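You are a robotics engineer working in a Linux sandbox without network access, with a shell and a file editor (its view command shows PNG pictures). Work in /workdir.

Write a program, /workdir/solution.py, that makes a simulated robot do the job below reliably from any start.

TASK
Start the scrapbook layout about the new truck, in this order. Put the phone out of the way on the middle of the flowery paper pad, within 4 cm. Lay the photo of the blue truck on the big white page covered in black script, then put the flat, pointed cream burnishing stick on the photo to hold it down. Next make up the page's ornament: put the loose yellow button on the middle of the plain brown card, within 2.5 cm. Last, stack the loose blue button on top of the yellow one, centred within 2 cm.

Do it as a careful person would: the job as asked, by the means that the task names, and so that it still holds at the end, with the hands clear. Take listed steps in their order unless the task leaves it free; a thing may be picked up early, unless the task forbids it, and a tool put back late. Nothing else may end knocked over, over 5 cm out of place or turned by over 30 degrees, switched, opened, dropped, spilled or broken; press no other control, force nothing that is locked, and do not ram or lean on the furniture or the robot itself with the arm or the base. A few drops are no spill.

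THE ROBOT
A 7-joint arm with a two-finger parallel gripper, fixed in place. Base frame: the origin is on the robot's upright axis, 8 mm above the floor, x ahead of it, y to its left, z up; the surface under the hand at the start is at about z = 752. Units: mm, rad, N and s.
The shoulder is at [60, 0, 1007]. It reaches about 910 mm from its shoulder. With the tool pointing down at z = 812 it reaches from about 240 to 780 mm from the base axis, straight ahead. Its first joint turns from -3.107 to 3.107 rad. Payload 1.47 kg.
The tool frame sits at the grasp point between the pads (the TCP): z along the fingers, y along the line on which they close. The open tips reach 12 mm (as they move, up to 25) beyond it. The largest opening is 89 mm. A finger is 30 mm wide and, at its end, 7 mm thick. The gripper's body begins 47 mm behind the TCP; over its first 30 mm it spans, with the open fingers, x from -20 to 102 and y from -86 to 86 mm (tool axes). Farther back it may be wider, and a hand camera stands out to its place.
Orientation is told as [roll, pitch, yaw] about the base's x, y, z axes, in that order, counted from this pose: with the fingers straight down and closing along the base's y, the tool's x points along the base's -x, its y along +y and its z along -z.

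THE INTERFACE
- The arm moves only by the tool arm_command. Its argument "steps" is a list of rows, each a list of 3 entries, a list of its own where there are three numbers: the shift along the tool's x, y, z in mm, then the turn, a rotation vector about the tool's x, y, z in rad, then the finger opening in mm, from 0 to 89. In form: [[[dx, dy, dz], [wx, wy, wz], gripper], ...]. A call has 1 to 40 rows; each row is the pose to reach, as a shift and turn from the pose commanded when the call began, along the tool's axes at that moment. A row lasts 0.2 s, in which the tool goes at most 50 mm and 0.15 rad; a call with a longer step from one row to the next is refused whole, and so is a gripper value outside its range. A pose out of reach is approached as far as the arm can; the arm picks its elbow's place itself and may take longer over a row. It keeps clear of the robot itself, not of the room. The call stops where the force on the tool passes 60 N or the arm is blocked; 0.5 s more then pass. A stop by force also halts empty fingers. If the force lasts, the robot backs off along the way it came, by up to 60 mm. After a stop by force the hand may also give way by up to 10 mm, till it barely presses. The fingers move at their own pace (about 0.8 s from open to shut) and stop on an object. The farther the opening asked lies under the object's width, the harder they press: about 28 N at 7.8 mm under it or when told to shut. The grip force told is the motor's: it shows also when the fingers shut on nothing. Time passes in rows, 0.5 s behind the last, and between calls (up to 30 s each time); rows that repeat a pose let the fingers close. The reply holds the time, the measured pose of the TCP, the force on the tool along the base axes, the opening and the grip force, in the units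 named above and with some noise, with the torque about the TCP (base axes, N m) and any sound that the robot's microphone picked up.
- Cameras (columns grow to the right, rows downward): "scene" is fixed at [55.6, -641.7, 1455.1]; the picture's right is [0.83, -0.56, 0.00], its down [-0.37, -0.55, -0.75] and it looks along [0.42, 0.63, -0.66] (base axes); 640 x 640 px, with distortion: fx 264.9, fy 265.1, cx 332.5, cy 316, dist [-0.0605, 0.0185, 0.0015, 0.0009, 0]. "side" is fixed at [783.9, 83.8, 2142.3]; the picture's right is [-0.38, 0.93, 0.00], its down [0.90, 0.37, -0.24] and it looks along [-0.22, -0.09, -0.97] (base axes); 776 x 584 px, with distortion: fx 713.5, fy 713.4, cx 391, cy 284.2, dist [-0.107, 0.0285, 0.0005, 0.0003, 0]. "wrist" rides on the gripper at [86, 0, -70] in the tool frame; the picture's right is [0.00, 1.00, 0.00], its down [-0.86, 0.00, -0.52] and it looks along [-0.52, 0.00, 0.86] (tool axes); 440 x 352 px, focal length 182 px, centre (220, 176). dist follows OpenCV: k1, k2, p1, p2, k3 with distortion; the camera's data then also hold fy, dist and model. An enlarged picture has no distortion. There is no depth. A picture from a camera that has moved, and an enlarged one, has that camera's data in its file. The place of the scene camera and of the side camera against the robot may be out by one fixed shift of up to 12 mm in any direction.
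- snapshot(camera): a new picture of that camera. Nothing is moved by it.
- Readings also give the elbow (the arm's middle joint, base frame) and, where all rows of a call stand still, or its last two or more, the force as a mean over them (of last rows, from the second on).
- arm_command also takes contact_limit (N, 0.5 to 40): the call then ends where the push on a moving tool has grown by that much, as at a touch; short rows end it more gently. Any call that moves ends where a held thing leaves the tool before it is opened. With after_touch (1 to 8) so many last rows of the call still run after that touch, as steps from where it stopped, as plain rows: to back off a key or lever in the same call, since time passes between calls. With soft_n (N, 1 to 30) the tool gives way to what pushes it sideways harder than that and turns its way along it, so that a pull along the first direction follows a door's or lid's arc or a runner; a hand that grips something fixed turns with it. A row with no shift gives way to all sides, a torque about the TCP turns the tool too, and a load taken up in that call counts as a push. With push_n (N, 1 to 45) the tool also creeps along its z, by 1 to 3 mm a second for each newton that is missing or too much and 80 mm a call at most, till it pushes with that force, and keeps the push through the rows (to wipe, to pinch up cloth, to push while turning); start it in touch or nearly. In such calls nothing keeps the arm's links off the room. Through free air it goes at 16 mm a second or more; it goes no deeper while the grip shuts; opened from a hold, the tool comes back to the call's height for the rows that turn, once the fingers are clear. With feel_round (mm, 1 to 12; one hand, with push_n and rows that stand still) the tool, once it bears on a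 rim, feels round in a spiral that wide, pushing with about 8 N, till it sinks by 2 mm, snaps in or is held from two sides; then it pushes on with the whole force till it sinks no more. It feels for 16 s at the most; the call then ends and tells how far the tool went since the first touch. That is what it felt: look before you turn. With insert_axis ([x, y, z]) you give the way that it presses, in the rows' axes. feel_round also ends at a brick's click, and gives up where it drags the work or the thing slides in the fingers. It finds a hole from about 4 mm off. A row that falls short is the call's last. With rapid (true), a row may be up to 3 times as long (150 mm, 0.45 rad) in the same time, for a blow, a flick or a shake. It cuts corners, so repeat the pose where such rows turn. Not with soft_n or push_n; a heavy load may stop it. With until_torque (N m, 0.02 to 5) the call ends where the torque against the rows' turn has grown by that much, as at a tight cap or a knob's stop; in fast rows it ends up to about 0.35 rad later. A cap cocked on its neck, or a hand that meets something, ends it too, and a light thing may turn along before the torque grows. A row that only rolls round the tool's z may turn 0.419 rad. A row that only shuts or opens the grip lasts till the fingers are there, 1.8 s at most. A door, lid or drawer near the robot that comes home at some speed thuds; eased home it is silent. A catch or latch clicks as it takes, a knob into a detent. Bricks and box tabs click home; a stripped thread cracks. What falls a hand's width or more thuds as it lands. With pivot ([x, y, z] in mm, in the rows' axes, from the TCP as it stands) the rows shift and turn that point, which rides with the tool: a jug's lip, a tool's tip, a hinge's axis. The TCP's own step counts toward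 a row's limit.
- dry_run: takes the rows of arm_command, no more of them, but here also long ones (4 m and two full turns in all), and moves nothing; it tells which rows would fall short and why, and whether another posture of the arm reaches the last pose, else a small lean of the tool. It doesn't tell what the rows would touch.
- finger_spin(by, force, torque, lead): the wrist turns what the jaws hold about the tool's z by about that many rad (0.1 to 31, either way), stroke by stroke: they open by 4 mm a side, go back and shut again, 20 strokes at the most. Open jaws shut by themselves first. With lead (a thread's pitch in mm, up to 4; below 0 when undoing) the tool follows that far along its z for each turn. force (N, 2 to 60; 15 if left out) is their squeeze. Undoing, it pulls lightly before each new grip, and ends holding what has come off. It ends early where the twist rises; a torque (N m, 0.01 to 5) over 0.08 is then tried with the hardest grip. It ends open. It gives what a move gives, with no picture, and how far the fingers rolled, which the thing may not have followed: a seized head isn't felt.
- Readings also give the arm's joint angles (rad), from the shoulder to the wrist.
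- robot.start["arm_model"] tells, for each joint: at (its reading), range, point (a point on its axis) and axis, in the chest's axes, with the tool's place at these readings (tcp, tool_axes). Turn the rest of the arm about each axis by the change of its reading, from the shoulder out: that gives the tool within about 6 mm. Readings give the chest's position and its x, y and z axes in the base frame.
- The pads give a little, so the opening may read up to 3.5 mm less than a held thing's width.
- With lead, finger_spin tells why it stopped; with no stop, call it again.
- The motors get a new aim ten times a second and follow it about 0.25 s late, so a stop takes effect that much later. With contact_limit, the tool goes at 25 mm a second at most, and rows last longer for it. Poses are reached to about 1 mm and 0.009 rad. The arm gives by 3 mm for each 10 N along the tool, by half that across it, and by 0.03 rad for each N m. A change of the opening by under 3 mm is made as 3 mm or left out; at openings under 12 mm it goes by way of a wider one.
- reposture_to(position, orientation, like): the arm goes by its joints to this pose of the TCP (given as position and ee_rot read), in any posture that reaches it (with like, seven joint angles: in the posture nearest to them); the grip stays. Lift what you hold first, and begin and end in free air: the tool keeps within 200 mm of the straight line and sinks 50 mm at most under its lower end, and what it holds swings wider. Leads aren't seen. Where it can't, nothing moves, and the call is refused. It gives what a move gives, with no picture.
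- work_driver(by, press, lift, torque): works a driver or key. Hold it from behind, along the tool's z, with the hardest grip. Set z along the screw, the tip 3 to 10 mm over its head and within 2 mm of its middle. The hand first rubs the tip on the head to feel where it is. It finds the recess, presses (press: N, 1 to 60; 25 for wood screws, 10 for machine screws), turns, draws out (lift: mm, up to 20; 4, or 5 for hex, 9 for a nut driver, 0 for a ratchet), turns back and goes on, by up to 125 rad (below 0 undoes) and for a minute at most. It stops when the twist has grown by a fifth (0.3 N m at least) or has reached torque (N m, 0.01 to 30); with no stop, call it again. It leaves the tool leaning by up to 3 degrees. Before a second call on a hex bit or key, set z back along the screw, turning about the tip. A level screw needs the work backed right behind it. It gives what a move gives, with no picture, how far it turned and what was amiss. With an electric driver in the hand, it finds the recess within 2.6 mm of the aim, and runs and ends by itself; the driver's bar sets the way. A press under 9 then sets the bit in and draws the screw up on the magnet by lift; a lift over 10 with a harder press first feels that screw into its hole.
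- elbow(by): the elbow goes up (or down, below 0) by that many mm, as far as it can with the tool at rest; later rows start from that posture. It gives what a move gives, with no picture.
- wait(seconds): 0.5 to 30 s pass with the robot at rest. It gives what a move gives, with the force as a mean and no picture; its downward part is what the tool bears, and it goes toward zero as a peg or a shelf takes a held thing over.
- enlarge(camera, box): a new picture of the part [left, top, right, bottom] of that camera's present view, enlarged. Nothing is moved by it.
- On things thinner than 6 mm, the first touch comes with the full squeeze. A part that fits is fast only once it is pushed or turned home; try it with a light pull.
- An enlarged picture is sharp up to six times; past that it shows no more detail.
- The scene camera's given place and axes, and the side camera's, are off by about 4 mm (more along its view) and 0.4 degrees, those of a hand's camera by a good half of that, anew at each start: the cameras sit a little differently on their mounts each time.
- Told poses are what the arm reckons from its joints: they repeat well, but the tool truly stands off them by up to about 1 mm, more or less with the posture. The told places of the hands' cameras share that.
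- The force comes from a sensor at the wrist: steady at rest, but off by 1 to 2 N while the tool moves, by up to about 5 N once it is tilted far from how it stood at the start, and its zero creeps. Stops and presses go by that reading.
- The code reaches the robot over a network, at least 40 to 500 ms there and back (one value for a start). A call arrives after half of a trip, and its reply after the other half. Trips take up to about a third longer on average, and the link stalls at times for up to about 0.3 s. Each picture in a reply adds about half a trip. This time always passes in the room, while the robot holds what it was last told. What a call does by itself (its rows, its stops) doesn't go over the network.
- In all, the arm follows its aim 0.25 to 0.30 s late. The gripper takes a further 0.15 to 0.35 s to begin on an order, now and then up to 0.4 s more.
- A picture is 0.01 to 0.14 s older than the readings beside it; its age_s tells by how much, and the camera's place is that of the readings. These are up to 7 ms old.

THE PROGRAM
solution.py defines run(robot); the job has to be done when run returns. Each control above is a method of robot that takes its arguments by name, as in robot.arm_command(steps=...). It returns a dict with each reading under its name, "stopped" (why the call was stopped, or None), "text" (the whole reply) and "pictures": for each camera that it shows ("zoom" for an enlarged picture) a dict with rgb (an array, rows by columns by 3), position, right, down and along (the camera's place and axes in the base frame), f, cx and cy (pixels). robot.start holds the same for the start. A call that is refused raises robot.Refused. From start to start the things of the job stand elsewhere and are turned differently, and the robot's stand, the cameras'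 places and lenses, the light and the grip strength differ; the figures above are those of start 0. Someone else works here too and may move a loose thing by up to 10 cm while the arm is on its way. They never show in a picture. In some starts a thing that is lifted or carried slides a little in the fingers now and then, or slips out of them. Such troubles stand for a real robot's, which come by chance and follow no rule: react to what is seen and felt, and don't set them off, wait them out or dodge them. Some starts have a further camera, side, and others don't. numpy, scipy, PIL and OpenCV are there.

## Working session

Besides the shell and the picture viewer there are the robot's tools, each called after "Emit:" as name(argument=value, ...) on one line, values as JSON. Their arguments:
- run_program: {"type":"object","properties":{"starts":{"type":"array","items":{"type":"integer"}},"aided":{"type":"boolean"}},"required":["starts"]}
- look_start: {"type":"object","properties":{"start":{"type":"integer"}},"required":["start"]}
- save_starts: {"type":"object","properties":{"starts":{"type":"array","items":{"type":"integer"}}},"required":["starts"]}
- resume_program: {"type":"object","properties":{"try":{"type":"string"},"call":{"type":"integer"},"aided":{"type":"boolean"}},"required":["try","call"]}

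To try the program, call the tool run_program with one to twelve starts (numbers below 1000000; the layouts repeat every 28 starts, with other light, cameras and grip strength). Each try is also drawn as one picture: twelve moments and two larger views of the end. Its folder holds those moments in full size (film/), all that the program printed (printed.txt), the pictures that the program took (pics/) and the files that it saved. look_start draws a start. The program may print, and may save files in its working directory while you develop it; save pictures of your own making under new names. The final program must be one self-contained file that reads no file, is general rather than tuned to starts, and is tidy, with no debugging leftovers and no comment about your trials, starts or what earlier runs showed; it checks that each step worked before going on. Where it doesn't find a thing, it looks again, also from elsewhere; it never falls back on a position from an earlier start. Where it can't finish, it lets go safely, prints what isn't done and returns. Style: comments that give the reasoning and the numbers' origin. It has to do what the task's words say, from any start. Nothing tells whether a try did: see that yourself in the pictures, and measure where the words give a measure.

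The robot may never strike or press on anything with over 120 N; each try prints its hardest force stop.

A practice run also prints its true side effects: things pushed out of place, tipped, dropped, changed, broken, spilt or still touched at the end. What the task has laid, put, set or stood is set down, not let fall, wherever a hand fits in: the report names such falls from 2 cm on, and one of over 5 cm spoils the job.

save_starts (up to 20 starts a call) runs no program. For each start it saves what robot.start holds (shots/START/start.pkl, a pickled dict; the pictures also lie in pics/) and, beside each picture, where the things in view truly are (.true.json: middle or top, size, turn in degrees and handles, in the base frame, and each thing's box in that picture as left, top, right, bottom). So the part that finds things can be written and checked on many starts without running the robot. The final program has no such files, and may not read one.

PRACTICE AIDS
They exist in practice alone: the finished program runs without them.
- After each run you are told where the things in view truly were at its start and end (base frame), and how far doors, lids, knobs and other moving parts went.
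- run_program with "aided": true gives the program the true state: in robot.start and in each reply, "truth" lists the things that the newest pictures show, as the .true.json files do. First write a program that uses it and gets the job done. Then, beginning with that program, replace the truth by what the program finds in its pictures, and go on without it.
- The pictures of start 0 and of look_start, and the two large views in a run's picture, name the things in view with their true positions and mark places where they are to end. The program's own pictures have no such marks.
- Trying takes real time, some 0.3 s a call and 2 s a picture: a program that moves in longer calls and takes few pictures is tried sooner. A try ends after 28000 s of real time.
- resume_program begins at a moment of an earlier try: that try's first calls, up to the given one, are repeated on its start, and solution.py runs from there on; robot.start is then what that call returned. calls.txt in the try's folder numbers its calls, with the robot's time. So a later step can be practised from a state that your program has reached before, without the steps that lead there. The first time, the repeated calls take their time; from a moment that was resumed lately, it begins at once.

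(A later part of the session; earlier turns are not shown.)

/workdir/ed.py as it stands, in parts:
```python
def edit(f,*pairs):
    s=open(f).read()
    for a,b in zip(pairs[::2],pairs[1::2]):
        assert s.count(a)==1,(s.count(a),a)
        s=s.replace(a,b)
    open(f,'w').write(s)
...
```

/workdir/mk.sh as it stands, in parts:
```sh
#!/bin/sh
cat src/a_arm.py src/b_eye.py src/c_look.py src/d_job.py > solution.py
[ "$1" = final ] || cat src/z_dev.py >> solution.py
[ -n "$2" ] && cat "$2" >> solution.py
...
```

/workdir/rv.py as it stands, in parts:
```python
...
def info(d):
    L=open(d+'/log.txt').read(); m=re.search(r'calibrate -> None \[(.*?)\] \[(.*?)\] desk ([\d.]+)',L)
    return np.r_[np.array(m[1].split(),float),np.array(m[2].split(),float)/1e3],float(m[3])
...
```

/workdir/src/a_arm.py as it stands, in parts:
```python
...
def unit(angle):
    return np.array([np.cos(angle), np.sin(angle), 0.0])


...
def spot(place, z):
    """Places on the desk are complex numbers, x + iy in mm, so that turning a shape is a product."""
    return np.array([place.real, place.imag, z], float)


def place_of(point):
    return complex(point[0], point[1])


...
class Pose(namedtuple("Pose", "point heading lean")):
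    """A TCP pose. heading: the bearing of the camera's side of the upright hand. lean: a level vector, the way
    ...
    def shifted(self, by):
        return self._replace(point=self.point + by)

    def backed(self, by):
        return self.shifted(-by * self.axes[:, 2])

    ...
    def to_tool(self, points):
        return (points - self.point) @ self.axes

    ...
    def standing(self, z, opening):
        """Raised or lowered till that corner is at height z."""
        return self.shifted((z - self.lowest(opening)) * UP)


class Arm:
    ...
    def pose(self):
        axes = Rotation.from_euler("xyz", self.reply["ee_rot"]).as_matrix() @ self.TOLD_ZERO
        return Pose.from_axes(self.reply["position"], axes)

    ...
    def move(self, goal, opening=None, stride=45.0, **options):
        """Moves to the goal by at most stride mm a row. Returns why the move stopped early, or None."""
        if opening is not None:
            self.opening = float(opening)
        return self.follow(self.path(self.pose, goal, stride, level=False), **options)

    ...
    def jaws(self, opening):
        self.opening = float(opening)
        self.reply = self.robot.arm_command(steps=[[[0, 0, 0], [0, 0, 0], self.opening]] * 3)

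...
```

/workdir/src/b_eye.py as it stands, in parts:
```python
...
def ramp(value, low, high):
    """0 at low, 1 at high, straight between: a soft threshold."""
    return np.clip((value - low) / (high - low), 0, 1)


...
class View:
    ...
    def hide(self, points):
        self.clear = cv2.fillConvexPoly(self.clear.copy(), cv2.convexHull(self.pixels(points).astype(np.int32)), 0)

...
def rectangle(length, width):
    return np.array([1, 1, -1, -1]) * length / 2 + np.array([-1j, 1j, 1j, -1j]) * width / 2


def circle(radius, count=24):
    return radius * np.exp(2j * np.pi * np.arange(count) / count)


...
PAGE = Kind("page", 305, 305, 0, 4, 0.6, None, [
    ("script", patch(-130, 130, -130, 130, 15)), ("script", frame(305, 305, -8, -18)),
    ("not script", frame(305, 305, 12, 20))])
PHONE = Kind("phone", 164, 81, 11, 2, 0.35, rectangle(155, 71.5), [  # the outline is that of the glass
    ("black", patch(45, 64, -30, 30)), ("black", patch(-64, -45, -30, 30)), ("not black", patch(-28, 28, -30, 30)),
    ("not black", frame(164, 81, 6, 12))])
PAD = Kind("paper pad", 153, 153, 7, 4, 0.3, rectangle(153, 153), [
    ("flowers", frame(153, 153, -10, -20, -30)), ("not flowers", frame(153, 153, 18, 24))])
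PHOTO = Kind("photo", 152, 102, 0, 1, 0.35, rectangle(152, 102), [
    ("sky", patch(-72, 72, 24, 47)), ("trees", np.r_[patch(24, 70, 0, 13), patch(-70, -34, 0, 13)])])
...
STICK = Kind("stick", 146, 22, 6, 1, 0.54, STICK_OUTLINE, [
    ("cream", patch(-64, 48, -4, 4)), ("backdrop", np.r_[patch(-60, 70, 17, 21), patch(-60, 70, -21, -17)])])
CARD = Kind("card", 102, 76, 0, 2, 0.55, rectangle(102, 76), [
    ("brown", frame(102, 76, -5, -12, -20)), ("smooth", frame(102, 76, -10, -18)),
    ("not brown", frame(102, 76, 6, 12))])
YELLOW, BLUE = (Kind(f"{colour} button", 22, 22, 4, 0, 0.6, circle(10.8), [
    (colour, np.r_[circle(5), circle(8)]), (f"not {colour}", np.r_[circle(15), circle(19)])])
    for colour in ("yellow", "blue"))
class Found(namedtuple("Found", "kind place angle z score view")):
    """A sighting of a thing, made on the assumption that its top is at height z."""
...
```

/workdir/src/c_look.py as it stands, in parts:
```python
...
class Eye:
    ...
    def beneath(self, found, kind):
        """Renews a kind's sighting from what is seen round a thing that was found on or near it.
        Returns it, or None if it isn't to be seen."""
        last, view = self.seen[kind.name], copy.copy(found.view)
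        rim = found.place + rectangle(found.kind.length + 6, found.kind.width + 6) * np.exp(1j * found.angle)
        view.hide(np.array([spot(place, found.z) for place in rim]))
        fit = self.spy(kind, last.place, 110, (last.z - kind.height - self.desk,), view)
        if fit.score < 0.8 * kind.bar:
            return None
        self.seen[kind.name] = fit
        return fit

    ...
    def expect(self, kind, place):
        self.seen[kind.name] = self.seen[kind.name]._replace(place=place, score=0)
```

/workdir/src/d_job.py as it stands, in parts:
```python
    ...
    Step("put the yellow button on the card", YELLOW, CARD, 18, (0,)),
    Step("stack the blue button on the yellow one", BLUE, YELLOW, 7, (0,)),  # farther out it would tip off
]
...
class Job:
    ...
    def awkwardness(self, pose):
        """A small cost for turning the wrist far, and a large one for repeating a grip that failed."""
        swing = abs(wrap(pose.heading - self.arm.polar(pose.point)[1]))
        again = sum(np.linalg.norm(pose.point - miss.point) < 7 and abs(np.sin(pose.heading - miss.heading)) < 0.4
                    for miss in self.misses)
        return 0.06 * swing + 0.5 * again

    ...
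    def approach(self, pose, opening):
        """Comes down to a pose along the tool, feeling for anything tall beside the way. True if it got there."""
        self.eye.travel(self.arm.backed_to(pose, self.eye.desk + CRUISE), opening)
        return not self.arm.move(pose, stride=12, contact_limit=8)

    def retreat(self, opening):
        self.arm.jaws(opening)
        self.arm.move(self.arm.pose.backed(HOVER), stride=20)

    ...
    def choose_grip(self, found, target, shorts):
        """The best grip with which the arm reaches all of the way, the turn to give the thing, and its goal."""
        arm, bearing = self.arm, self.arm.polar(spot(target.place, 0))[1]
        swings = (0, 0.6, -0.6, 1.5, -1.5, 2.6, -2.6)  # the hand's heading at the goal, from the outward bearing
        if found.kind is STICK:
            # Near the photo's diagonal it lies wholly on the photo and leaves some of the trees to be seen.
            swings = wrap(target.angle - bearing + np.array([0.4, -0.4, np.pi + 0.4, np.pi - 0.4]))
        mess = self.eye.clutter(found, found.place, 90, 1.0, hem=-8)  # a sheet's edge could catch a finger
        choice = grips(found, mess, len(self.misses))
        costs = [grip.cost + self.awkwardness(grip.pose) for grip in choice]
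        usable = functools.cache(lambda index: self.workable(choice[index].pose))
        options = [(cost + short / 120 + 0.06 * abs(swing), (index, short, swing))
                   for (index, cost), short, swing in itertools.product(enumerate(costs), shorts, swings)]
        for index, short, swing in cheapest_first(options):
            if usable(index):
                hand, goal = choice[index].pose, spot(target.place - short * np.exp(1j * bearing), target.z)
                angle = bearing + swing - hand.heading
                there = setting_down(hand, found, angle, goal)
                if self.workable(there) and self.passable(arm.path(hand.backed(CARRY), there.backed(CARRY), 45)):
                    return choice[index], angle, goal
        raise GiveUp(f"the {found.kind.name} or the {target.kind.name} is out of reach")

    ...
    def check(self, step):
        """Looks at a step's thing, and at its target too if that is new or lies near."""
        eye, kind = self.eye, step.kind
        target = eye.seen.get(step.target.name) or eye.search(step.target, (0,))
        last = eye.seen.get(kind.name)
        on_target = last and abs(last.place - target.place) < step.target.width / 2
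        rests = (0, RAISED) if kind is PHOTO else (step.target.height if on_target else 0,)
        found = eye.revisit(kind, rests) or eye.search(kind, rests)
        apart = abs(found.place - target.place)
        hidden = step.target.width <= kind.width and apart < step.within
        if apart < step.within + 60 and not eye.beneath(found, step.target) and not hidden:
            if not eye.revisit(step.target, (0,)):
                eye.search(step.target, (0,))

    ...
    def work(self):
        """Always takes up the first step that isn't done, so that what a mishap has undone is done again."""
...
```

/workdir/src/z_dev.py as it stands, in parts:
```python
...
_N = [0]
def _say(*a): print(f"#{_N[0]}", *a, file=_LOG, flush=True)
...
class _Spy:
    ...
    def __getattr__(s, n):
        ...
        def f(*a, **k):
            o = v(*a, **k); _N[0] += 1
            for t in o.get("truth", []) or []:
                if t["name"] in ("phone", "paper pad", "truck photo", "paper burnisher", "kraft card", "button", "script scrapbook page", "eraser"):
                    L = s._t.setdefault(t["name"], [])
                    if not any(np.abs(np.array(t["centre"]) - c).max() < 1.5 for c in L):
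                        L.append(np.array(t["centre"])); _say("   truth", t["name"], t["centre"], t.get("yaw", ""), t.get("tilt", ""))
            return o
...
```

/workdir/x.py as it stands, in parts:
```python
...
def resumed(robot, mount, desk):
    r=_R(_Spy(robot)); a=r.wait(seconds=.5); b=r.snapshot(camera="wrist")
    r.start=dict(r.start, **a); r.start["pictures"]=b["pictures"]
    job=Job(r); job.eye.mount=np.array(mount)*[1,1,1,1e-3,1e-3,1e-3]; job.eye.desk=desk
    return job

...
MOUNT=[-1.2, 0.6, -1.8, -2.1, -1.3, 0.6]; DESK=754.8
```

```bash
cd /workdir && cat > e5.py <<'E'
from ed import *
A,B,C,D=('src/'+n+'.py' for n in ('a_arm','b_eye','c_look','d_job'))
edit(C,
'''        rim = found.place + rectangle(found.kind.length + 6, found.kind.width + 6) * np.exp(1j * found.angle)
        view.hide(np.array([spot(place, found.z) for place in rim]))
''','''        length, width = found.kind.length, found.kind.width
        rim = rectangle(length + 6, width + 6) if found.kind.symmetry else circle(width / 2 + 1)
        view.hide(np.array([spot(place, found.z) for place in found.place + rim * np.exp(1j * found.angle)]))
''',
'''        if fit.score < 0.8 * kind.bar:
            return None
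''','''        crescent = not kind.symmetry and abs(fit.place - found.place) < width  # all that shows of a covered button
        if fit.score < (0.25 if crescent else 0.8) * kind.bar:
            return None
''')
edit(D,
'hidden = step.target.width <= kind.width and apart < step.within','hidden = kind is BLUE and apart < kind.width / 2',
'''        usable = functools.cache(''','''        if found.kind is BLUE:  # if it has fallen beside or across the yellow one, that is to stay out of the jaws
            x, y, _ = np.abs([grip.pose.to_tool(spot(target.place, target.z)) for grip in choice]).T
            costs += 2 * ramp(x, 30, 15) * ramp(y, 42, 37)
        usable = functools.cache(''',
'costs = [grip.cost + self.awkwardness(grip.pose) for grip in choice]','costs = np.array([grip.cost + self.awkwardness(grip.pose) for grip in choice])')
edit('src/z_dev.py','''            o = v(*a, **k); _N[0] += 1
''','''            o = v(*a, **k); _N[0] += 1
            if "passed its limit" in (o.get("stopped") or ""): _say("MOVE FORCE", o["stopped"][:80])
''')
E
python e5.py
cat > x1.py <<'E'

def run(robot):
    job=resumed(robot,MOUNT,DESK); arm,eye=job.arm,job.eye; arm.opening=38.0
    job.retreat(38)
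    for k,p,a in ((PAGE,438-167j,.05),(PAD,722+262j,0),(PHONE,721+261j,.4),(PHOTO,439-172j,0),(STICK,440-170j,2.76),(CARD,297+284j,.07),(YELLOW,297+284j,0),(BLUE,273+257j,0)):
        eye.seen[k.name]=Found(k,p,a,eye.desk+k.height,1,None)
    def state():
        y,b=[t for t in job.eye.robot.snapshot(camera="wrist")["truth"] if t["name"]=="button"][:2]
        return f"d{abs(place_of(y['centre'])-place_of(b['centre'])):.1f} z{y['centre'][2]:.0f},{b['centre'][2]:.0f} t{y['tilt']},{b['tilt']} y{place_of(y['centre']):.0f}"
    job.work()
    for i,d in enumerate(OFFS):
        y=eye.seen[YELLOW.name]
        # lift the blue one off the stack and let it fall a little off the middle
        P=Pose(spot(eye.seen[BLUE.name].place,0),.9,np.zeros(3)).standing(eye.desk+3.6,22)
        job.approach(P.backed(30),38); arm.move(P,stride=5); arm.jaws(18.5); arm.move(P.backed(4)); arm.move(P.backed(4).shifted(d*unit(i*2.2))); arm.jaws(38); arm.move(arm.pose.backed(55))
        s0=state(); job.attempts.clear(); eye.expect(BLUE,y.place); _say("CASE",d)
        try: job.work(); job.eye.beneath(eye.seen[BLUE.name],CARD)
        except GiveUp as e: print(e)
        try: print(d,s0,'->',state(),sum(job.attempts.values()))
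        except Exception as e: print(d,s0,e)
OFFS=(9,11,13,16,19,24)
E
cat > mkx.py <<'E'
from rv import *
m,z=info('runs/'+sys.argv[1]); open('x.py','w').write(open('exp_arm.py').read()+open('x1.py').read()+f"MOUNT={list(map(float,m*[1,1,1,1e3,1e3,1e3]))}; DESK={z}\n")
os.system('./mk.sh dev x.py')
E
python mkx.py 040_start79
```

```text
(no output)
```

Emit:
resume_program(try="040_start79", call=168, aided=true)

```text
start 79: the program ran to its end; ended at 1345 s after 455 calls; force stops 0; side effects: none; picture: runs/044_start79/film.png
truly, at the start (base frame, mm): phone middle [477.0, -271.0, 760.0], turned -51.0 degrees; paper pad middle [722.0, 262.0, 758.0], turned 176.0 degrees; truck photo middle [402.0, 77.0, 766.0], its own corners [[326.0, 127.0, 765.0], [326.0, 26.0, 765.0], [479.0, 26.0, 765.0], [478.0, 128.0, 765.0]], 100% lying open; script scrapbook page middle [438.0, -164.0, 755.0], its own corners [[281.0, -16.0, 755.0], [290.0, -321.0, 755.0], [595.0, -312.0, 755.0], [585.0, -7.0, 755.0]], 100% lying open; paper burnisher middle [209.0, 276.0, 757.0], turned 90.0 degrees; button middle [793.0, 62.0, 756.0], turned 42.0 degrees; kraft card middle [297.0, 284.0, 755.0], its own corners [[244.0, 318.0, 755.0], [249.0, 242.0, 755.0], [351.0, 250.0, 755.0], [345.0, 326.0, 755.0]], 100% lying open; button middle [533.0, 125.0, 756.0], turned -39.0 degrees; embossing crank middle [483.0, 448.0, 878.0], turned to 0.0 degrees (shut 0.0, open 1440.0); road trip stamp middle [243.0, 459.0, 767.0], turned -82.0 degrees; pink dotted paper middle [461.0, 257.0, 755.0], its own corners [[375.0, 323.0, 755.0], [395.0, 172.0, 755.0], [546.0, 192.0, 755.0], [527.0, 343.0, 755.0]], 100% lying open; green sprig paper middle [467.0, 265.0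, 755.0], its own corners [[387.0, 338.0, 755.0], [394.0, 186.0, 755.0], [546.0, 193.0, 755.0], [540.0, 345.0, 755.0]], 100% lying open; yellow check paper middle [472.0, 274.0, 755.0], its own corners [[400.0, 353.0, 755.0], [393.0, 201.0, 755.0], [545.0, 194.0, 755.0], [552.0, 346.0, 755.0]], 100% lying open; love it stamp middle [241.0, 521.0, 767.0], turned -88.0 degrees; embossing folder's lid middle [374.0, 551.0, 792.0], turned to -0.0 degrees (shut 0.0, open 110.0); embossing folder middle [378.0, 551.0, 787.0], slid to 0.0 (shut 0.0, open 200.0)
truly, at the end (base frame, mm): phone middle [721.0, 261.0, 767.0], turned -68.0 degrees; paper pad middle [722.0, 262.0, 758.0], turned 176.0 degrees; truck photo middle [439.0, -172.0, 755.0], its own corners [[362.0, -123.0, 755.0], [364.0, -224.0, 755.0], [516.0, -221.0, 755.0], [514.0, -119.0, 755.0]], 100% lying open; script scrapbook page middle [438.0, -167.0, 755.0], its own corners [[278.0, -22.0, 755.0], [293.0, -326.0, 755.0], [597.0, -312.0, 755.0], [583.0, -7.0, 755.0]], 100% lying open; paper burnisher middle [440.0, -170.0, 758.0], turned -22.0 degrees; button middle [319.0, 285.0, 757.0], turned 68.0 degrees; kraft card middle [319.0, 286.0, 755.0], its own corners [[263.0, 315.0, 755.0], [275.0, 240.0, 755.0], [376.0, 256.0, 755.0], [363.0, 331.0, 755.0]], 100% lying open; button middle [317.0, 284.0, 760.0], turned 51.0 degrees; pink dotted paper middle [461.0, 257.0, 755.0], its own corners [[375.0, 323.0, 755.0], [395.0, 172.0, 755.0], [546.0, 192.0, 755.0], [527.0, 343.0, 755.0]], 100% lying open; eraser middle [402.0, 77.0, 760.0], turned 1.0 degrees; green sprig paper middle [467.0, 265.0, 755.0], its own corners [[387.0, 338.0, 755.0], [394.0, 186.0, 755.0], [546.0, 193.0, 755.0], [540.0, 345.0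, 755.0]], 100% lying open; yellow check paper middle [472.0, 274.0, 755.0], its own corners [[400.0, 353.0, 755.0], [393.0, 201.0, 755.0], [545.0, 194.0, 755.0], [552.0, 346.0, 755.0]], 100% lying open; road trip stamp middle [243.0, 459.0, 767.0], turned -82.0 degrees; embossing crank middle [483.0, 448.0, 878.0], turned to 0.0 degrees (shut 0.0, open 1440.0); love it stamp middle [241.0, 521.0, 767.0], turned -88.0 degrees; embossing folder's lid middle [374.0, 551.0, 792.0], turned to -0.0 degrees (shut 0.0, open 110.0)
truly, parts that move: embossing crank turns from 0 (shut) to 1440 (open) degrees: 0 at the start, 0 to 0 on the way, 0 at the end; embossing folder's lid turns from 0 (shut) to 110 (open) degrees: -0 at the start, -0 to -0 on the way, -0 at the end; embossing folder slides from 0 (shut) to 200 (open) mm: 0 at the start, 0 to 0 on the way, 0 at the end; punch lever turns from 0 (shut) to 12 (open) degrees: -0 at the start, -0 to -0 on the way, -0 at the end
the yellow button wasn't found
9 d7.1 z757,760 t0,0 y299+284j -> d7.8 z757,760 t0,0 y283+269j 3
11 d16.1 z757,759 t1,13 y283+269j -> d2.8 z757,760 t0,0 y301+283j 5
13 d16.2 z757,759 t0,13 y301+283j -> d2.0 z757,760 t0,0 y303+284j 1
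16 d15.8 z757,759 t0,13 y303+284j -> d5.7 z757,760 t0,0 y293+274j 3
19 d19.2 z757,759 t0,13 y293+274j -> d3.2 z757,760 t0,0 y298+276j 1
24 d22.0 z757,758 t1,12 y297+277j -> d2.2 z757,760 t0,0 y319+285j 2
```

```bash
cd /workdir && grep -E "CASE|straddles.*False|miss|MOVE|let_go|spy yellow" runs/044_start79/log.txt | sed 's/yellow button/Y/g' | cut -c1-100 | head -50
```

```text
#7 spy Y 297,284 110 [0.0]  -> <Y 296.8,284.5 a0 z758.8 s0.97> 
#17 spy Y 297,284 110 [0.0]  -> <Y 297.6,284.5 a0 z758.8 s0.96> 
#27 spy Y 298,284 110 [0.0]  -> <Y 397.1,337.9 a0 z758.8 s0.00> 
#36 CASE 9
#39 spy Y 298,284 110 [0.0]  -> <Y 296.7,284.0 a0 z758.8 s0.44> 
#49 spy Y 297,284 110 [0.0]  -> <Y 256.7,281.7 a0 z758.8 s0.06> 
#59 spy Y 297,284 110 [0.0]  -> <Y 292.1,278.8 a0 z758.8 s0.42> 
#69 spy Y 292,279 110 [0.0]  -> <Y 211.2,268.3 a0 z758.8 s0.07> 
#79 spy Y 292,279 110 [0.0]  -> <Y 287.1,273.8 a0 z758.8 s0.43> 
#89 spy Y 287,274 110 [0.0]  -> <Y 210.7,265.3 a0 z758.8 s0.03> 
#99 spy Y 287,274 110 [0.0]  -> <Y 281.9,267.9 a0 z758.8 s0.44> 
#101 spy Y 282,268 110 [0] -> <Y 282.1,268.4 a0 z758.8 s0.18> 
#103 spy Y 282,268 110 [0] -> <Y 282.5,268.7 a0 z758.8 s0.14> 
#118 spy Y 361,-532 110 [0] -> <Y 361.4,-523.4 a0 z758.8 s0.15> 
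#120 spy Y 361,-532 110 [0] -> <Y 358.4,-523.0 a0 z758.8 s0.19> 
#161 spy Y 361,-532 110 [0] -> <Y 361.9,-523.4 a0 z758.8 s0.16> 
#163 spy Y 361,-532 110 [0] -> <Y 358.0,-522.4 a0 z758.8 s0.19> 
#165 MOVE P(288,275,964.8 h0.90 l0.00,0.00) None err 2.7 [0.398, -0.421, 0.431, 2.414, 0.187, 1.115,
#173 CASE 11
#176 spy Y 282,268 110 [0] -> <Y 282.4,268.0 a0 z758.8 s0.64> 
#179 spy Y 282,268 15 [0.0] -> <Y 283.9,268.4 a0 z758.8 s0.51> 
#181 straddles Y 754.8 -> False 
#183 miss P(292,273,780.0 h0.52 l0.00,0.00) 38 -> None 
#186 spy Y 282,268 110 [0] -> <Y 282.7,267.0 a0 z758.8 s0.69> 
#189 spy Y 283,267 15 [0.0] -> <Y 283.9,267.6 a0 z758.8 s0.63> 
#191 straddles Y 754.8 -> False 
#193 miss P(284,268,780.0 h0.00 l0.00,0.00) 38 -> None 
#196 spy Y 283,267 110 [0] -> <Y 282.6,264.8 a0 z758.8 s0.92> 
#199 spy Y 283,265 15 [0.0] -> <Y 284.1,264.6 a0 z758.8 s0.88> 
#201 straddles Y 754.8 -> False 
#203 miss P(288,267,780.0 h0.52 l0.00,0.00) 38 -> None 
#206 spy Y 283,265 110 [0] -> <Y 283.0,265.5 a0 z758.8 s0.92> 
#209 spy Y 283,265 15 [0.0] -> <Y 283.8,264.3 a0 z758.8 s0.78> 
#216 spy Y 286,250 6 [27.3] -> <Y 288.2,253.6 a0 z786.1 s0.28> 
#222 spy Y 303,275 6 [0.6] -> <Y 301.5,274.1 a0 z759.4 s0.78> 
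#226 spy Y 304,276 110 [0] -> <Y 300.0,273.3 a0 z758.8 s0.97> 
#230 spy Y 300,273 110 [0.0]  -> <Y 300.1,273.3 a0 z758.8 s0.95> 
#240 spy Y 300,273 110 [0.0]  -> <Y 300.7,283.6 a0 z758.8 s0.96> 
#250 spy Y 301,284 110 [0.0]  -> <Y 303.0,284.0 a0 z758.8 s0.02> 
#260 CASE 13
#265 spy Y 301,284 110 [0.0]  -> <Y 300.2,283.0 a0 z758.8 s0.91> 
#275 spy Y 300,283 110 [0.0]  -> <Y 301.0,284.2 a0 z758.8 s0.96> 
#285 spy Y 301,284 110 [0.0]  -> <Y 397.5,337.7 a0 z758.8 s0.00> 
#295 CASE 16
#300 spy Y 301,284 110 [0.0]  -> <Y 302.5,284.8 a0 z758.8 s0.93> 
#310 spy Y 303,285 110 [0.0]  -> <Y 302.5,285.2 a0 z758.8 s0.96> 
#320 spy Y 302,285 110 [0.0]  -> <Y 299.1,282.0 a0 z758.8 s0.25> 
#330 spy Y 299,282 110 [0.0]  -> <Y 210.8,269.5 a0 z758.8 s0.07> 
#340 spy Y 299,282 110 [0.0]  -> <Y 295.1,276.9 a0 z758.8 s0.23> 
#350 spy Y 295,277 110 [0.0]  -> <Y 268.0,254.6 a0 z758.8 s0.07> 
```

```bash
cd /workdir && python - <<'E'
from ed import *
edit('src/d_job.py','hidden = kind is BLUE and apart < kind.width / 2','hidden = kind is BLUE and apart < step.within',
'BLUE, YELLOW, 7, (0,)),  # farther out it would tip off','BLUE, YELLOW, 10.5, (0,)),  # past the rim it tips off')
E
./mk.sh dev; rm -rf src_v5; cp -r src src_v5
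```

```text
(no output)
```

Emit:
run_program(starts=[60,79,57,59,62], aided=true)

```text
start 60: the program ran to its end; ended at 437 s after 172 calls; force stops 0; side effects: none; picture: runs/045_start60/film.png
truly, at the start (base frame, mm): phone middle [519.0, -215.0, 769.0], turned -95.0 degrees; paper pad middle [665.0, 138.0, 767.0], turned 98.0 degrees; truck photo middle [400.0, -5.0, 775.0], its own corners [[327.0, 50.0, 774.0], [321.0, -51.0, 774.0], [474.0, -60.0, 774.0], [479.0, 41.0, 774.0]], 100% lying open; script scrapbook page middle [421.0, -247.0, 764.0], its own corners [[273.0, -90.0, 764.0], [264.0, -395.0, 764.0], [569.0, -404.0, 764.0], [578.0, -99.0, 764.0]], 100% lying open; paper burnisher middle [278.0, -14.0, 766.0], turned -18.0 degrees; button middle [792.0, -117.0, 765.0], turned -91.0 degrees; kraft card middle [308.0, 209.0, 764.0], its own corners [[257.0, 246.0, 764.0], [258.0, 170.0, 764.0], [359.0, 171.0, 764.0], [358.0, 248.0, 764.0]], 100% lying open; button middle [775.0, 7.0, 765.0], turned 102.0 degrees; pink dotted paper middle [470.0, 172.0, 764.0], its own corners [[389.0, 243.0, 764.0], [399.0, 90.0, 764.0], [551.0, 101.0, 764.0], [541.0, 253.0, 764.0]], 100% lying open; green sprig paper middle [476.0, 180.0, 764.0], its own corners [[401.0, 257.0, 764.0], [399.0, 105.0, 764.0], [551.0, 102.0, 764.0], [554.0, 254.0, 764.0]], 100% lying open; yellow check paper middle [482.0, 187.0, 764.0], its own corners [[415.0, 271.0, 764.0], [399.0, 120.0, 764.0], [550.0, 104.0, 764.0], [566.0, 255.0, 764.0]], 100% lying open; embossing crank middle [504.0, 361.0, 886.0], turned to 0.0 degrees (shut 0.0, open 1440.0); blank gift tag middle [587.0, 314.0, 764.0], its own corners [[616.0, 335.0, 764.0], [548.0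, 338.0, 764.0], [546.0, 293.0, 764.0], [615.0, 290.0, 764.0]], 100% lying open; paper pad's cover middle [667.0, 138.0, 769.0], turned to -0.0 degrees (shut 0.0, open 180.0); road trip stamp middle [264.0, 386.0, 776.0], turned -85.0 degrees; embossing folder's lid middle [401.0, 470.0, 801.0], turned to -0.0 degrees (shut 0.0, open 110.0)
truly, at the end (base frame, mm): phone middle [664.0, 138.0, 775.0], turned -78.0 degrees; paper pad middle [665.0, 138.0, 767.0], turned 98.0 degrees; truck photo middle [424.0, -248.0, 764.0], its own corners [[351.0, -193.0, 764.0], [345.0, -294.0, 764.0], [497.0, -302.0, 764.0], [503.0, -201.0, 764.0]], 100% lying open; script scrapbook page middle [421.0, -248.0, 764.0], its own corners [[273.0, -91.0, 764.0], [265.0, -396.0, 764.0], [569.0, -405.0, 764.0], [578.0, -100.0, 764.0]], 100% lying open; paper burnisher middle [421.0, -246.0, 767.0], turned -25.0 degrees; button middle [308.0, 209.0, 765.0], turned -36.0 degrees; kraft card middle [308.0, 209.0, 764.0], its own corners [[257.0, 247.0, 764.0], [257.0, 171.0, 764.0], [359.0, 172.0, 764.0], [358.0, 248.0, 764.0]], 100% lying open; button middle [306.0, 209.0, 769.0], turned 142.0 degrees; road trip stamp middle [264.0, 386.0, 776.0], turned -85.0 degrees; pink dotted paper middle [470.0, 172.0, 764.0], its own corners [[389.0, 243.0, 764.0], [399.0, 90.0, 764.0], [551.0, 101.0, 764.0], [541.0, 253.0, 764.0]], 100% lying open; eraser middle [400.0, -5.0, 769.0], turned -2.0 degrees; green sprig paper middle [476.0, 180.0, 764.0], its own corners [[401.0, 257.0, 764.0], [399.0, 105.0, 764.0], [551.0, 102.0, 764.0], [554.0, 254.0, 764.0]], 100% lying open; yellow check paper middle [482.0, 187.0, 764.0], its own corners [[415.0, 271.0, 764.0], [399.0, 120.0, 764.0], [550.0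, 104.0, 764.0], [566.0, 255.0, 764.0]], 100% lying open; embossing crank middle [504.0, 361.0, 886.0], turned to 0.0 degrees (shut 0.0, open 1440.0); love it stamp middle [267.0, 448.0, 776.0], turned -91.0 degrees; embossing folder's lid middle [401.0, 470.0, 801.0], turned to -0.0 degrees (shut 0.0, open 110.0)
truly, parts that move: embossing crank turns from 0 (shut) to 1440 (open) degrees: 0 at the start, 0 to 0 on the way, 0 at the end; paper pad's cover turns from 0 (shut) to 180 (open) degrees: -0 at the start, -0 to -0 on the way, -0 at the end; embossing folder's lid turns from 0 (shut) to 110 (open) degrees: -0 at the start, -0 to -0 on the way, -0 at the end; punch lever turns from 0 (shut) to 12 (open) degrees: -0 at the start, -0 to -0 on the way, -0 at the end; embossing folder slides from 0 (shut) to 200 (open) mm: 0 at the start, 0 to 0 on the way, 0 at the end; phone side key slides from 0 (shut) to 1 (open) mm: -0 at the start, -0 to -0 on the way, -0 at the end; volume down key slides from 0 (shut) to 1 (open) mm: -0 at the start, -0 to -0 on the way, -0 at the end; volume up key slides from 0 (shut) to 1 (open) mm: -0 at the start, -0 to -0 on the way, -0 at the end

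start 79: the program ran to its end; ended at 484 s after 202 calls; force stops 0; side effects: none; picture: runs/045_start79/film.png
truly, at the start (base frame, mm): phone middle [477.0, -271.0, 760.0], turned -51.0 degrees; paper pad middle [722.0, 262.0, 758.0], turned 176.0 degrees; truck photo middle [402.0, 77.0, 766.0], its own corners [[326.0, 127.0, 765.0], [326.0, 26.0, 765.0], [479.0, 26.0, 765.0], [478.0, 128.0, 765.0]], 100% lying open; script scrapbook page middle [438.0, -164.0, 755.0], its own corners [[281.0, -16.0, 755.0], [290.0, -321.0, 755.0], [595.0, -312.0, 755.0], [585.0, -7.0, 755.0]], 100% lying open; paper burnisher middle [209.0, 276.0, 757.0], turned 90.0 degrees; button middle [793.0, 62.0, 756.0], turned 42.0 degrees; kraft card middle [297.0, 284.0, 755.0], its own corners [[244.0, 318.0, 755.0], [249.0, 242.0, 755.0], [351.0, 250.0, 755.0], [345.0, 326.0, 755.0]], 100% lying open; button middle [533.0, 125.0, 756.0], turned -39.0 degrees; embossing crank middle [483.0, 448.0, 878.0], turned to 0.0 degrees (shut 0.0, open 1440.0); road trip stamp middle [243.0, 459.0, 767.0], turned -82.0 degrees; pink dotted paper middle [461.0, 257.0, 755.0], its own corners [[375.0, 323.0, 755.0], [395.0, 172.0, 755.0], [546.0, 192.0, 755.0], [527.0, 343.0, 755.0]], 100% lying open; green sprig paper middle [467.0, 265.0, 755.0], its own corners [[387.0, 338.0, 755.0], [394.0, 186.0, 755.0], [546.0, 193.0, 755.0], [540.0, 345.0, 755.0]], 100% lying open; yellow check paper middle [472.0, 274.0, 755.0], its own corners [[400.0, 353.0, 755.0], [393.0, 201.0, 755.0], [545.0, 194.0, 755.0], [552.0, 346.0, 755.0]], 100% lying open; love it stamp middle [241.0, 521.0, 767.0], turned -88.0 degrees; embossing folder's lid middle [374.0, 551.0, 792.0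], turned to -0.0 degrees (shut 0.0, open 110.0); embossing folder middle [378.0, 551.0, 787.0], slid to 0.0 (shut 0.0, open 200.0)
truly, at the end (base frame, mm): phone middle [721.0, 261.0, 767.0], turned -69.0 degrees; paper pad middle [722.0, 262.0, 758.0], turned 176.0 degrees; truck photo middle [440.0, -170.0, 755.0], its own corners [[363.0, -121.0, 755.0], [365.0, -223.0, 755.0], [518.0, -219.0, 755.0], [515.0, -117.0, 755.0]], 100% lying open; script scrapbook page middle [438.0, -164.0, 755.0], its own corners [[281.0, -16.0, 755.0], [291.0, -321.0, 755.0], [595.0, -311.0, 755.0], [586.0, -7.0, 755.0]], 100% lying open; paper burnisher middle [441.0, -168.0, 758.0], turned -20.0 degrees; button middle [864.0, -3.0, 756.0], turned 46.0 degrees; kraft card middle [297.0, 284.0, 755.0], its own corners [[244.0, 318.0, 755.0], [249.0, 242.0, 755.0], [351.0, 250.0, 755.0], [345.0, 326.0, 755.0]], 100% lying open; button middle [533.0, 125.0, 756.0], turned -39.0 degrees; stamp cleaning pad lid middle [712.0, -106.0, 766.0], turned -89.0 degrees; stamp cleaning pad middle [712.0, -106.0, 760.0], turned -89.0 degrees; teal ink pad lid middle [710.0, -11.0, 766.0], turned -89.0 degrees; teal ink pad middle [710.0, -11.0, 760.0], turned -89.0 degrees; stylus middle [747.0, -265.0, 758.0], turned -88.0 degrees; pencil middle [718.0, -275.0, 758.0], turned -90.0 degrees; journaling pen middle [689.0, -266.0, 759.0], turned -86.0 degrees; black ink pad lid middle [707.0, 84.0, 766.0], turned -89.0 degrees
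truly, parts that move: embossing crank turns from 0 (shut) to 1440 (open) degrees: 0 at the start, 0 to 0 on the way, 0 at the end; embossing folder's lid turns from 0 (shut) to 110 (open) degrees: -0 at the start, -0 to -0 on the way, -0 at the end; embossing folder slides from 0 (shut) to 200 (open) mm: 0 at the start, 0 to 0 on the way, 0 at the end; volume up key slides from 0 (shut) to 1 (open) mm: -0 at the start, -0 to -0 on the way, -0 at the end; volume down key slides from 0 (shut) to 1 (open) mm: -0 at the start, -0 to -0 on the way, -0 at the end; phone side key slides from 0 (shut) to 1 (open) mm: -0 at the start, -0 to -0 on the way, -0 at the end; paper pad's cover turns from 0 (shut) to 180 (open) degrees: -0 at the start, -0 to -0 on the way, -0 at the end; punch lever turns from 0 (shut) to 12 (open) degrees: -0 at the start, -0 to -0 on the way, -0 at the end
Stopped, as the yellow button wasn't found. Not done: put the yellow button on the card; stack the blue button on the yellow one.

start 57: the program ran to its end; ended at 437 s after 158 calls; force stops 0; side effects: none; picture: runs/045_start57/film.png
truly, at the start (base frame, mm): phone middle [426.0, -293.0, 767.0], turned 162.0 degrees; paper pad middle [730.0, 305.0, 764.0], turned 89.0 degrees; truck photo middle [484.0, 137.0, 773.0], its own corners [[405.0, 183.0, 772.0], [411.0, 82.0, 772.0], [563.0, 91.0, 772.0], [557.0, 192.0, 772.0]], 100% lying open; script scrapbook page middle [533.0, -101.0, 761.0], its own corners [[368.0, 37.0, 761.0], [394.0, -266.0, 761.0], [697.0, -240.0, 761.0], [671.0, 63.0, 761.0]], 100% lying open; paper burnisher middle [365.0, 183.0, 764.0], turned 148.0 degrees; button middle [619.0, 101.0, 763.0], turned 101.0 degrees; kraft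 card middle [368.0, 338.0, 761.0], its own corners [[313.0, 370.0, 761.0], [323.0, 294.0, 761.0], [423.0, 307.0, 761.0], [413.0, 383.0, 761.0]], 100% lying open; button middle [677.0, 126.0, 763.0], turned 49.0 degrees
truly, at the end (base frame, mm): phone middle [731.0, 306.0, 773.0], turned -66.0 degrees; paper pad middle [730.0, 305.0, 764.0], turned 89.0 degrees; truck photo middle [537.0, -107.0, 762.0], its own corners [[458.0, -60.0, 762.0], [464.0, -162.0, 762.0], [616.0, -153.0, 762.0], [611.0, -51.0, 762.0]], 100% lying open; script scrapbook page middle [533.0, -101.0, 761.0], its own corners [[368.0, 38.0, 761.0], [394.0, -266.0, 761.0], [698.0, -240.0, 761.0], [671.0, 64.0, 761.0]], 100% lying open; paper burnisher middle [536.0, -105.0, 765.0], turned 161.0 degrees; button middle [366.0, 338.0, 763.0], turned 134.0 degrees; kraft card middle [367.0, 338.0, 761.0], its own corners [[311.0, 369.0, 761.0], [322.0, 293.0, 761.0], [423.0, 308.0, 761.0], [412.0, 383.0, 761.0]], 100% lying open; button middle [366.0, 339.0, 767.0], turned 82.0 degrees; road trip stamp middle [304.0, 510.0, 774.0], turned -78.0 degrees; eraser middle [484.0, 141.0, 767.0], turned 5.0 degrees; pink dotted paper middle [533.0, 320.0, 762.0], its own corners [[444.0, 381.0, 762.0], [472.0, 232.0, 762.0], [622.0, 259.0, 762.0], [594.0, 409.0, 762.0]], 100% lying open; green sprig paper middle [538.0, 329.0, 762.0], its own corners [[455.0, 397.0, 762.0], [470.0, 246.0, 762.0], [621.0, 260.0, 762.0], [607.0, 412.0, 762.0]], 100% lying open; yellow check paper middle [544.0, 337.0, 761.0], its own corners [[467.0, 413.0, 761.0], [468.0, 260.0, 761.0], [620.0, 262.0, 761.0], [619.0, 414.0, 761.0]], 100% lying open; embossing crank middle [545.0, 512.0, 884.0], turned to 0.0 degrees (shut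 0.0, open 1440.0); love it stamp middle [299.0, 572.0, 774.0], turned -84.0 degrees; embossing folder's lid middle [431.0, 609.0, 799.0], turned to -0.0 degrees (shut 0.0, open 110.0)
truly, parts that move: paper pad's cover turns from 0 (shut) to 180 (open) degrees: -0 at the start, -0 to -0 on the way, -0 at the end; embossing crank turns from 0 (shut) to 1440 (open) degrees: 0 at the start, 0 to 0 on the way, 0 at the end; embossing folder's lid turns from 0 (shut) to 110 (open) degrees: -0 at the start, -0 to -0 on the way, -0 at the end; embossing folder slides from 0 (shut) to 200 (open) mm: 0 at the start, 0 to 0 on the way, 0 at the end; punch lever turns from 0 (shut) to 12 (open) degrees: -0 at the start, -0 to -0 on the way, -0 at the end; volume down key slides from 0 (shut) to 1 (open) mm: -0 at the start, -0 to -0 on the way, -0 at the end; phone side key slides from 0 (shut) to 1 (open) mm: -0 at the start, -0 to -0 on the way, -0 at the end; volume up key slides from 0 (shut) to 1 (open) mm: -0 at the start, -0 to -0 on the way, -0 at the end

start 59: the program ran to its end; ended at 361 s after 144 calls; force stops 0; side effects: none; picture: runs/045_start59/film.png
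truly, at the start (base frame, mm): phone middle [590.0, -215.0, 774.0], turned -98.0 degrees; paper pad middle [771.0, 231.0, 772.0], turned -94.0 degrees; truck photo middle [503.0, 75.0, 780.0], its own corners [[432.0, 133.0, 779.0], [422.0, 32.0, 779.0], [574.0, 17.0, 779.0], [584.0, 118.0, 779.0]], 100% lying open; script scrapbook page middle [514.0, -168.0, 769.0], its own corners [[373.0, -6.0, 769.0], [352.0, -310.0, 769.0], [656.0, -330.0, 769.0], [677.0, -26.0, 769.0]], 100% lying open; paper burnisher middle [431.0, 156.0, 771.0], turned -2.0 degrees; button middle [670.0, 33.0, 770.0], turned -94.0 degrees; kraft card middle [419.0, 292.0, 769.0], its own corners [[369.0, 331.0, 769.0], [367.0, 255.0, 769.0], [469.0, 253.0, 769.0], [470.0, 329.0, 769.0]], 100% lying open; button middle [665.0, 103.0, 770.0], turned -94.0 degrees; road trip stamp middle [382.0, 471.0, 781.0], turned -87.0 degrees; embossing crank middle [620.0, 437.0, 892.0], turned to 0.0 degrees (shut 0.0, open 1440.0); love it stamp middle [387.0, 533.0, 781.0], turned -93.0 degrees; pink dotted paper middle [579.0, 249.0, 770.0], its own corners [[500.0, 323.0, 770.0], [505.0, 170.0, 769.0], [657.0, 175.0, 770.0], [653.0, 327.0, 770.0]], 100% lying open; green sprig paper middle [586.0, 256.0, 769.0], its own corners [[514.0, 337.0, 769.0], [505.0, 185.0, 769.0], [657.0, 176.0, 769.0], [666.0, 328.0, 769.0]], 100% lying open; yellow check paper middle [592.0, 264.0, 769.0], its own corners [[528.0, 350.0, 769.0], [506.0, 200.0, 769.0], [657.0, 178.0, 769.0], [678.0, 328.0, 769.0]], 100% lying open; embossing folder's lid middle [522.0, 550.0, 807.0], turned to -0.0 degrees (shut 0.0, open 110.0); embossing folder middle [525.0, 550.0, 801.0], slid to 0.0 (shut 0.0, open 200.0)
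truly, at the end (base frame, mm): phone middle [769.0, 230.0, 781.0], turned -72.0 degrees; paper pad middle [771.0, 231.0, 772.0], turned -95.0 degrees; truck photo middle [517.0, -166.0, 769.0], its own corners [[447.0, -108.0, 769.0], [436.0, -209.0, 769.0], [588.0, -224.0, 769.0], [598.0, -123.0, 769.0]], 100% lying open; script scrapbook page middle [515.0, -168.0, 769.0], its own corners [[373.0, -5.0, 769.0], [352.0, -309.0, 769.0], [656.0, -331.0, 769.0], [677.0, -27.0, 769.0]], 100% lying open; paper burnisher middle [515.0, -166.0, 772.0], turned -29.0 degrees; button middle [418.0, 291.0, 771.0], turned -55.0 degrees; kraft card middle [418.0, 293.0, 769.0], its own corners [[368.0, 331.0, 769.0], [367.0, 255.0, 769.0], [469.0, 254.0, 769.0], [469.0, 331.0, 769.0]], 100% lying open; button middle [417.0, 292.0, 774.0], turned -69.0 degrees; road trip stamp middle [382.0, 471.0, 781.0], turned -87.0 degrees; eraser middle [502.0, 77.0, 774.0], turned -3.0 degrees; pink dotted paper middle [579.0, 249.0, 770.0], its own corners [[500.0, 323.0, 770.0], [505.0, 170.0, 769.0], [657.0, 175.0, 770.0], [653.0, 327.0, 770.0]], 100% lying open; green sprig paper middle [586.0, 256.0, 769.0], its own corners [[514.0, 337.0, 769.0], [505.0, 185.0, 769.0], [657.0, 176.0, 769.0], [666.0, 328.0, 769.0]], 100% lying open; yellow check paper middle [592.0, 264.0, 769.0], its own corners [[528.0, 350.0, 769.0], [506.0, 200.0, 769.0], [657.0, 178.0, 769.0], [678.0, 328.0, 769.0]], 100% lying open; embossing crank middle [620.0, 437.0, 892.0], turned to 0.0 degrees (shut 0.0, open 1440.0); love it stamp middle [387.0, 533.0, 781.0], turned -93.0 degrees; embossing folder's lid middle [522.0, 550.0, 807.0], turned to -0.0 degrees (shut 0.0, open 110.0)
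truly, parts that move: embossing crank turns from 0 (shut) to 1440 (open) degrees: 0 at the start, 0 to 0 on the way, 0 at the end; embossing folder's lid turns from 0 (shut) to 110 (open) degrees: -0 at the start, -0 to -0 on the way, -0 at the end; embossing folder slides from 0 (shut) to 200 (open) mm: 0 at the start, 0 to 0 on the way, 0 at the end; paper pad's cover turns from 0 (shut) to 180 (open) degrees: -0 at the start, -0 to -0 on the way, -0 at the end; phone side key slides from 0 (shut) to 1 (open) mm: -0 at the start, -0 to -0 on the way, -0 at the end; volume down key slides from 0 (shut) to 1 (open) mm: -0 at the start, -0 to -0 on the way, -0 at the end; volume up key slides from 0 (shut) to 1 (open) mm: -0 at the start, -0 to -0 on the way, -0 at the end; punch lever turns from 0 (shut) to 12 (open) degrees: -0 at the start, -0 to -0 on the way, -0 at the end

start 62: the program ran to its end; ended at 417 s after 157 calls; force stops 0; side effects: none; picture: runs/045_start62/film.png
truly, at the start (base frame, mm): phone middle [564.0, -161.0, 768.0], turned -1.0 degrees; paper pad middle [791.0, 225.0, 766.0], turned -2.0 degrees; truck photo middle [412.0, 58.0, 774.0], its own corners [[341.0, 116.0, 773.0], [331.0, 14.0, 773.0], [483.0, 0.0, 773.0], [493.0, 101.0, 773.0]], 100% lying open; script scrapbook page middle [423.0, -185.0, 763.0], its own corners [[282.0, -23.0, 763.0], [260.0, -327.0, 763.0], [565.0, -348.0, 763.0], [586.0, -44.0, 763.0]], 100% lying open; paper burnisher middle [333.0, 147.0, 765.0], turned -69.0 degrees; button middle [631.0, -30.0, 764.0], turned 6.0 degrees; kraft card middle [328.0, 275.0, 763.0], its own corners [[278.0, 314.0, 763.0], [276.0, 238.0, 763.0], [378.0, 235.0, 763.0], [380.0, 311.0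, 763.0]], 100% lying open; button middle [487.0, -1.0, 764.0], turned 60.0 degrees; long white offcut middle [152.0, -481.0, 761.0], its own corners [[149.0, -401.0, 761.0], [146.0, -559.0, 761.0], [155.0, -560.0, 761.0], [158.0, -402.0, 761.0]], 100% lying open; yellow honeycomb tag middle [310.0, -546.0, 776.0], its own corners [[308.0, -528.0, 775.0], [299.0, -561.0, 776.0], [316.0, -564.0, 776.0], [318.0, -530.0, 775.0]], 100% lying open; narrow paper strip middle [272.0, -549.0, 775.0], its own corners [[225.0, -532.0, 774.0], [223.0, -540.0, 774.0], [320.0, -565.0, 775.0], [322.0, -557.0, 775.0]], 100% lying open; floral die cut middle [282.0, -552.0, 776.0], its own corners [[277.0, -530.0, 776.0], [269.0, -571.0, 776.0], [287.0, -575.0, 776.0], [296.0, -534.0, 777.0]], 100% lying open; sage flowered scrap middle [236.0, -558.0, 774.0], its own corners [[220.0, -539.0, 773.0], [215.0, -571.0, 773.0], [251.0, -577.0, 774.0], [256.0, -545.0, 774.0]], 100% lying open; cream paper strip middle [366.0, -546.0, 775.0], its own corners [[291.0, -529.0, 775.0], [289.0, -545.0, 775.0], [440.0, -563.0, 775.0], [442.0, -546.0, 775.0]], 100% lying open; orange paper strip middle [304.0, -573.0, 777.0], its own corners [[258.0, -561.0, 777.0], [256.0, -572.0, 777.0], [350.0, -585.0, 776.0], [352.0, -574.0, 776.0]], 100% lying open; coffee mug middle [487.0, -493.0, 809.0], turned -98.0 degrees
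truly, at the end (base frame, mm): phone middle [792.0, 226.0, 775.0], turned 107.0 degrees; paper pad middle [791.0, 225.0, 766.0], turned -2.0 degrees; truck photo middle [430.0, -184.0, 763.0], its own corners [[359.0, -127.0, 763.0], [350.0, -228.0, 763.0], [502.0, -241.0, 763.0], [511.0, -140.0, 763.0]], 100% lying open; script scrapbook page middle [424.0, -187.0, 763.0], its own corners [[282.0, -26.0, 763.0], [263.0, -330.0, 763.0], [567.0, -349.0, 763.0], [586.0, -45.0, 763.0]], 100% lying open; paper burnisher middle [432.0, -183.0, 766.0], turned 152.0 degrees; button middle [326.0, 274.0, 765.0], turned 51.0 degrees; kraft card middle [327.0, 276.0, 763.0], its own corners [[277.0, 314.0, 763.0], [276.0, 238.0, 763.0], [378.0, 237.0, 763.0], [378.0, 313.0, 763.0]], 100% lying open; button middle [326.0, 274.0, 768.0], turned 105.0 degrees; eraser middle [412.0, 58.0, 768.0], turned -4.0 degrees; pink dotted paper middle [488.0, 231.0, 763.0], its own corners [[410.0, 305.0, 763.0], [414.0, 153.0, 763.0], [566.0, 157.0, 763.0], [562.0, 310.0, 763.0]], 100% lying open; road trip stamp middle [291.0, 454.0, 775.0], turned -87.0 degrees; green sprig paper middle [495.0, 239.0, 763.0], its own corners [[423.0, 319.0, 763.0], [414.0, 167.0, 763.0], [566.0, 158.0, 763.0], [575.0, 311.0, 763.0]], 100% lying open; yellow check paper middle [501.0, 246.0, 763.0], its own corners [[437.0, 333.0, 763.0], [415.0, 182.0, 763.0], [566.0, 160.0, 763.0], [588.0, 311.0, 763.0]], 100% lying open; embossing crank middle [529.0, 419.0, 886.0], turned to 0.0 degrees (shut 0.0, open 1440.0); love it stamp middle [296.0, 516.0, 775.0], turned -93.0 degrees; embossing folder's lid middle [431.0, 532.0, 800.0], turned to -0.0 degrees (shut 0.0, open 110.0)
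truly, parts that move: embossing crank turns from 0 (shut) to 1440 (open) degrees: 0 at the start, 0 to 0 on the way, 0 at the end; punch lever turns from 0 (shut) to 12 (open) degrees: -0 at the start, -0 to -0 on the way, -0 at the end; embossing folder's lid turns from 0 (shut) to 110 (open) degrees: -0 at the start, -0 to -0 on the way, -0 at the end; embossing folder slides from 0 (shut) to 200 (open) mm: 0 at the start, 0 to 0 on the way, 0 at the end; volume down key slides from 0 (shut) to 1 (open) mm: -0 at the start, -0 to -0 on the way, -0 at the end; volume up key slides from 0 (shut) to 1 (open) mm: -0 at the start, -0 to -0 on the way, -0 at the end; paper pad's cover turns from 0 (shut) to 180 (open) degrees: -0 at the start, -0 to -0 on the way, -0 at the end; phone side key slides from 0 (shut) to 1 (open) mm: -0 at the start, -0 to -0 on the way, -0 at the end
```

```bash
cd /workdir && python lg.py | cut -c1-420
```

```text
start57 sv 2 carr 4 lay 1 DONE #158 cpu 100 | pad:52,34,35 phone:81,81h,81,80 page:99,99,97 photo:89,88h,83,84,60,84 stick:75,77h,68,67 card:97,85,97,97 yello:96,93h,18g,52g,96,95,0,0 blue:97,94h,26g,73g,97,97
start59 sv 1 carr 4 lay 1 DONE #144 cpu 70 | pad:51,35,35 phone:81,69h,80,79 page:99,91,91 photo:90,82h,77,78,59,80 stick:88,78h,67,67 card:97,86,96,97 yello:97,96h,27g,65g,96,96,2,2 blue:97,96h,25g,73g,97,97
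start60 sv 3 carr 4 lay 1 DONE #172 cpu 103 | pad:54,41,39 phone:82,72h,81,81 page:99,89,90 photo:90,92h,73,72,56,71 stick:85,70h,70,69 card:97,84,97,97 yello:97,97h,31g,86g,97,97,14,7 blue:97,96h,33g,88g,97,97
start62 sv 2 carr 4 lay 1 DONE #157 cpu 100 | pad:56,38,41 phone:81,80h,78,77 page:99,92,91 photo:86,80h,74,75,56,75 stick:94,90h,66,67 card:97,92,97,96 yello:97,95h,31g,85g,96,96,0,0 blue:97,94h,23g,68g,97,97
start79 sv 6 carr 3 lay 1 NOT DONE #202 cpu 68 | pad:57,39 phone:81,61h,78 page:99,93 photo:90,84h,82,83 stick:64,82h,67 card:96 yello:65,0,72,96h,94!,0,52,0,54,0,17,20,53,0,49,0
     #85 MOVE P(441,-171,786.4 h-6.65 l-0.01,-0.00) stopped in row 6: the held thing left the tool err 0.4 [0.236, 0.206, -0.635, 
     #123 miss P(800,63,781.4 h0.00 l0.10,0.00) 38 -> None 
     #123 take <yellow button 792.5,63.1 a0 z758.9 s0.72> G(P(799,63,781.4 h0.00 l0.10,0.00) c1.11) -> None 
```

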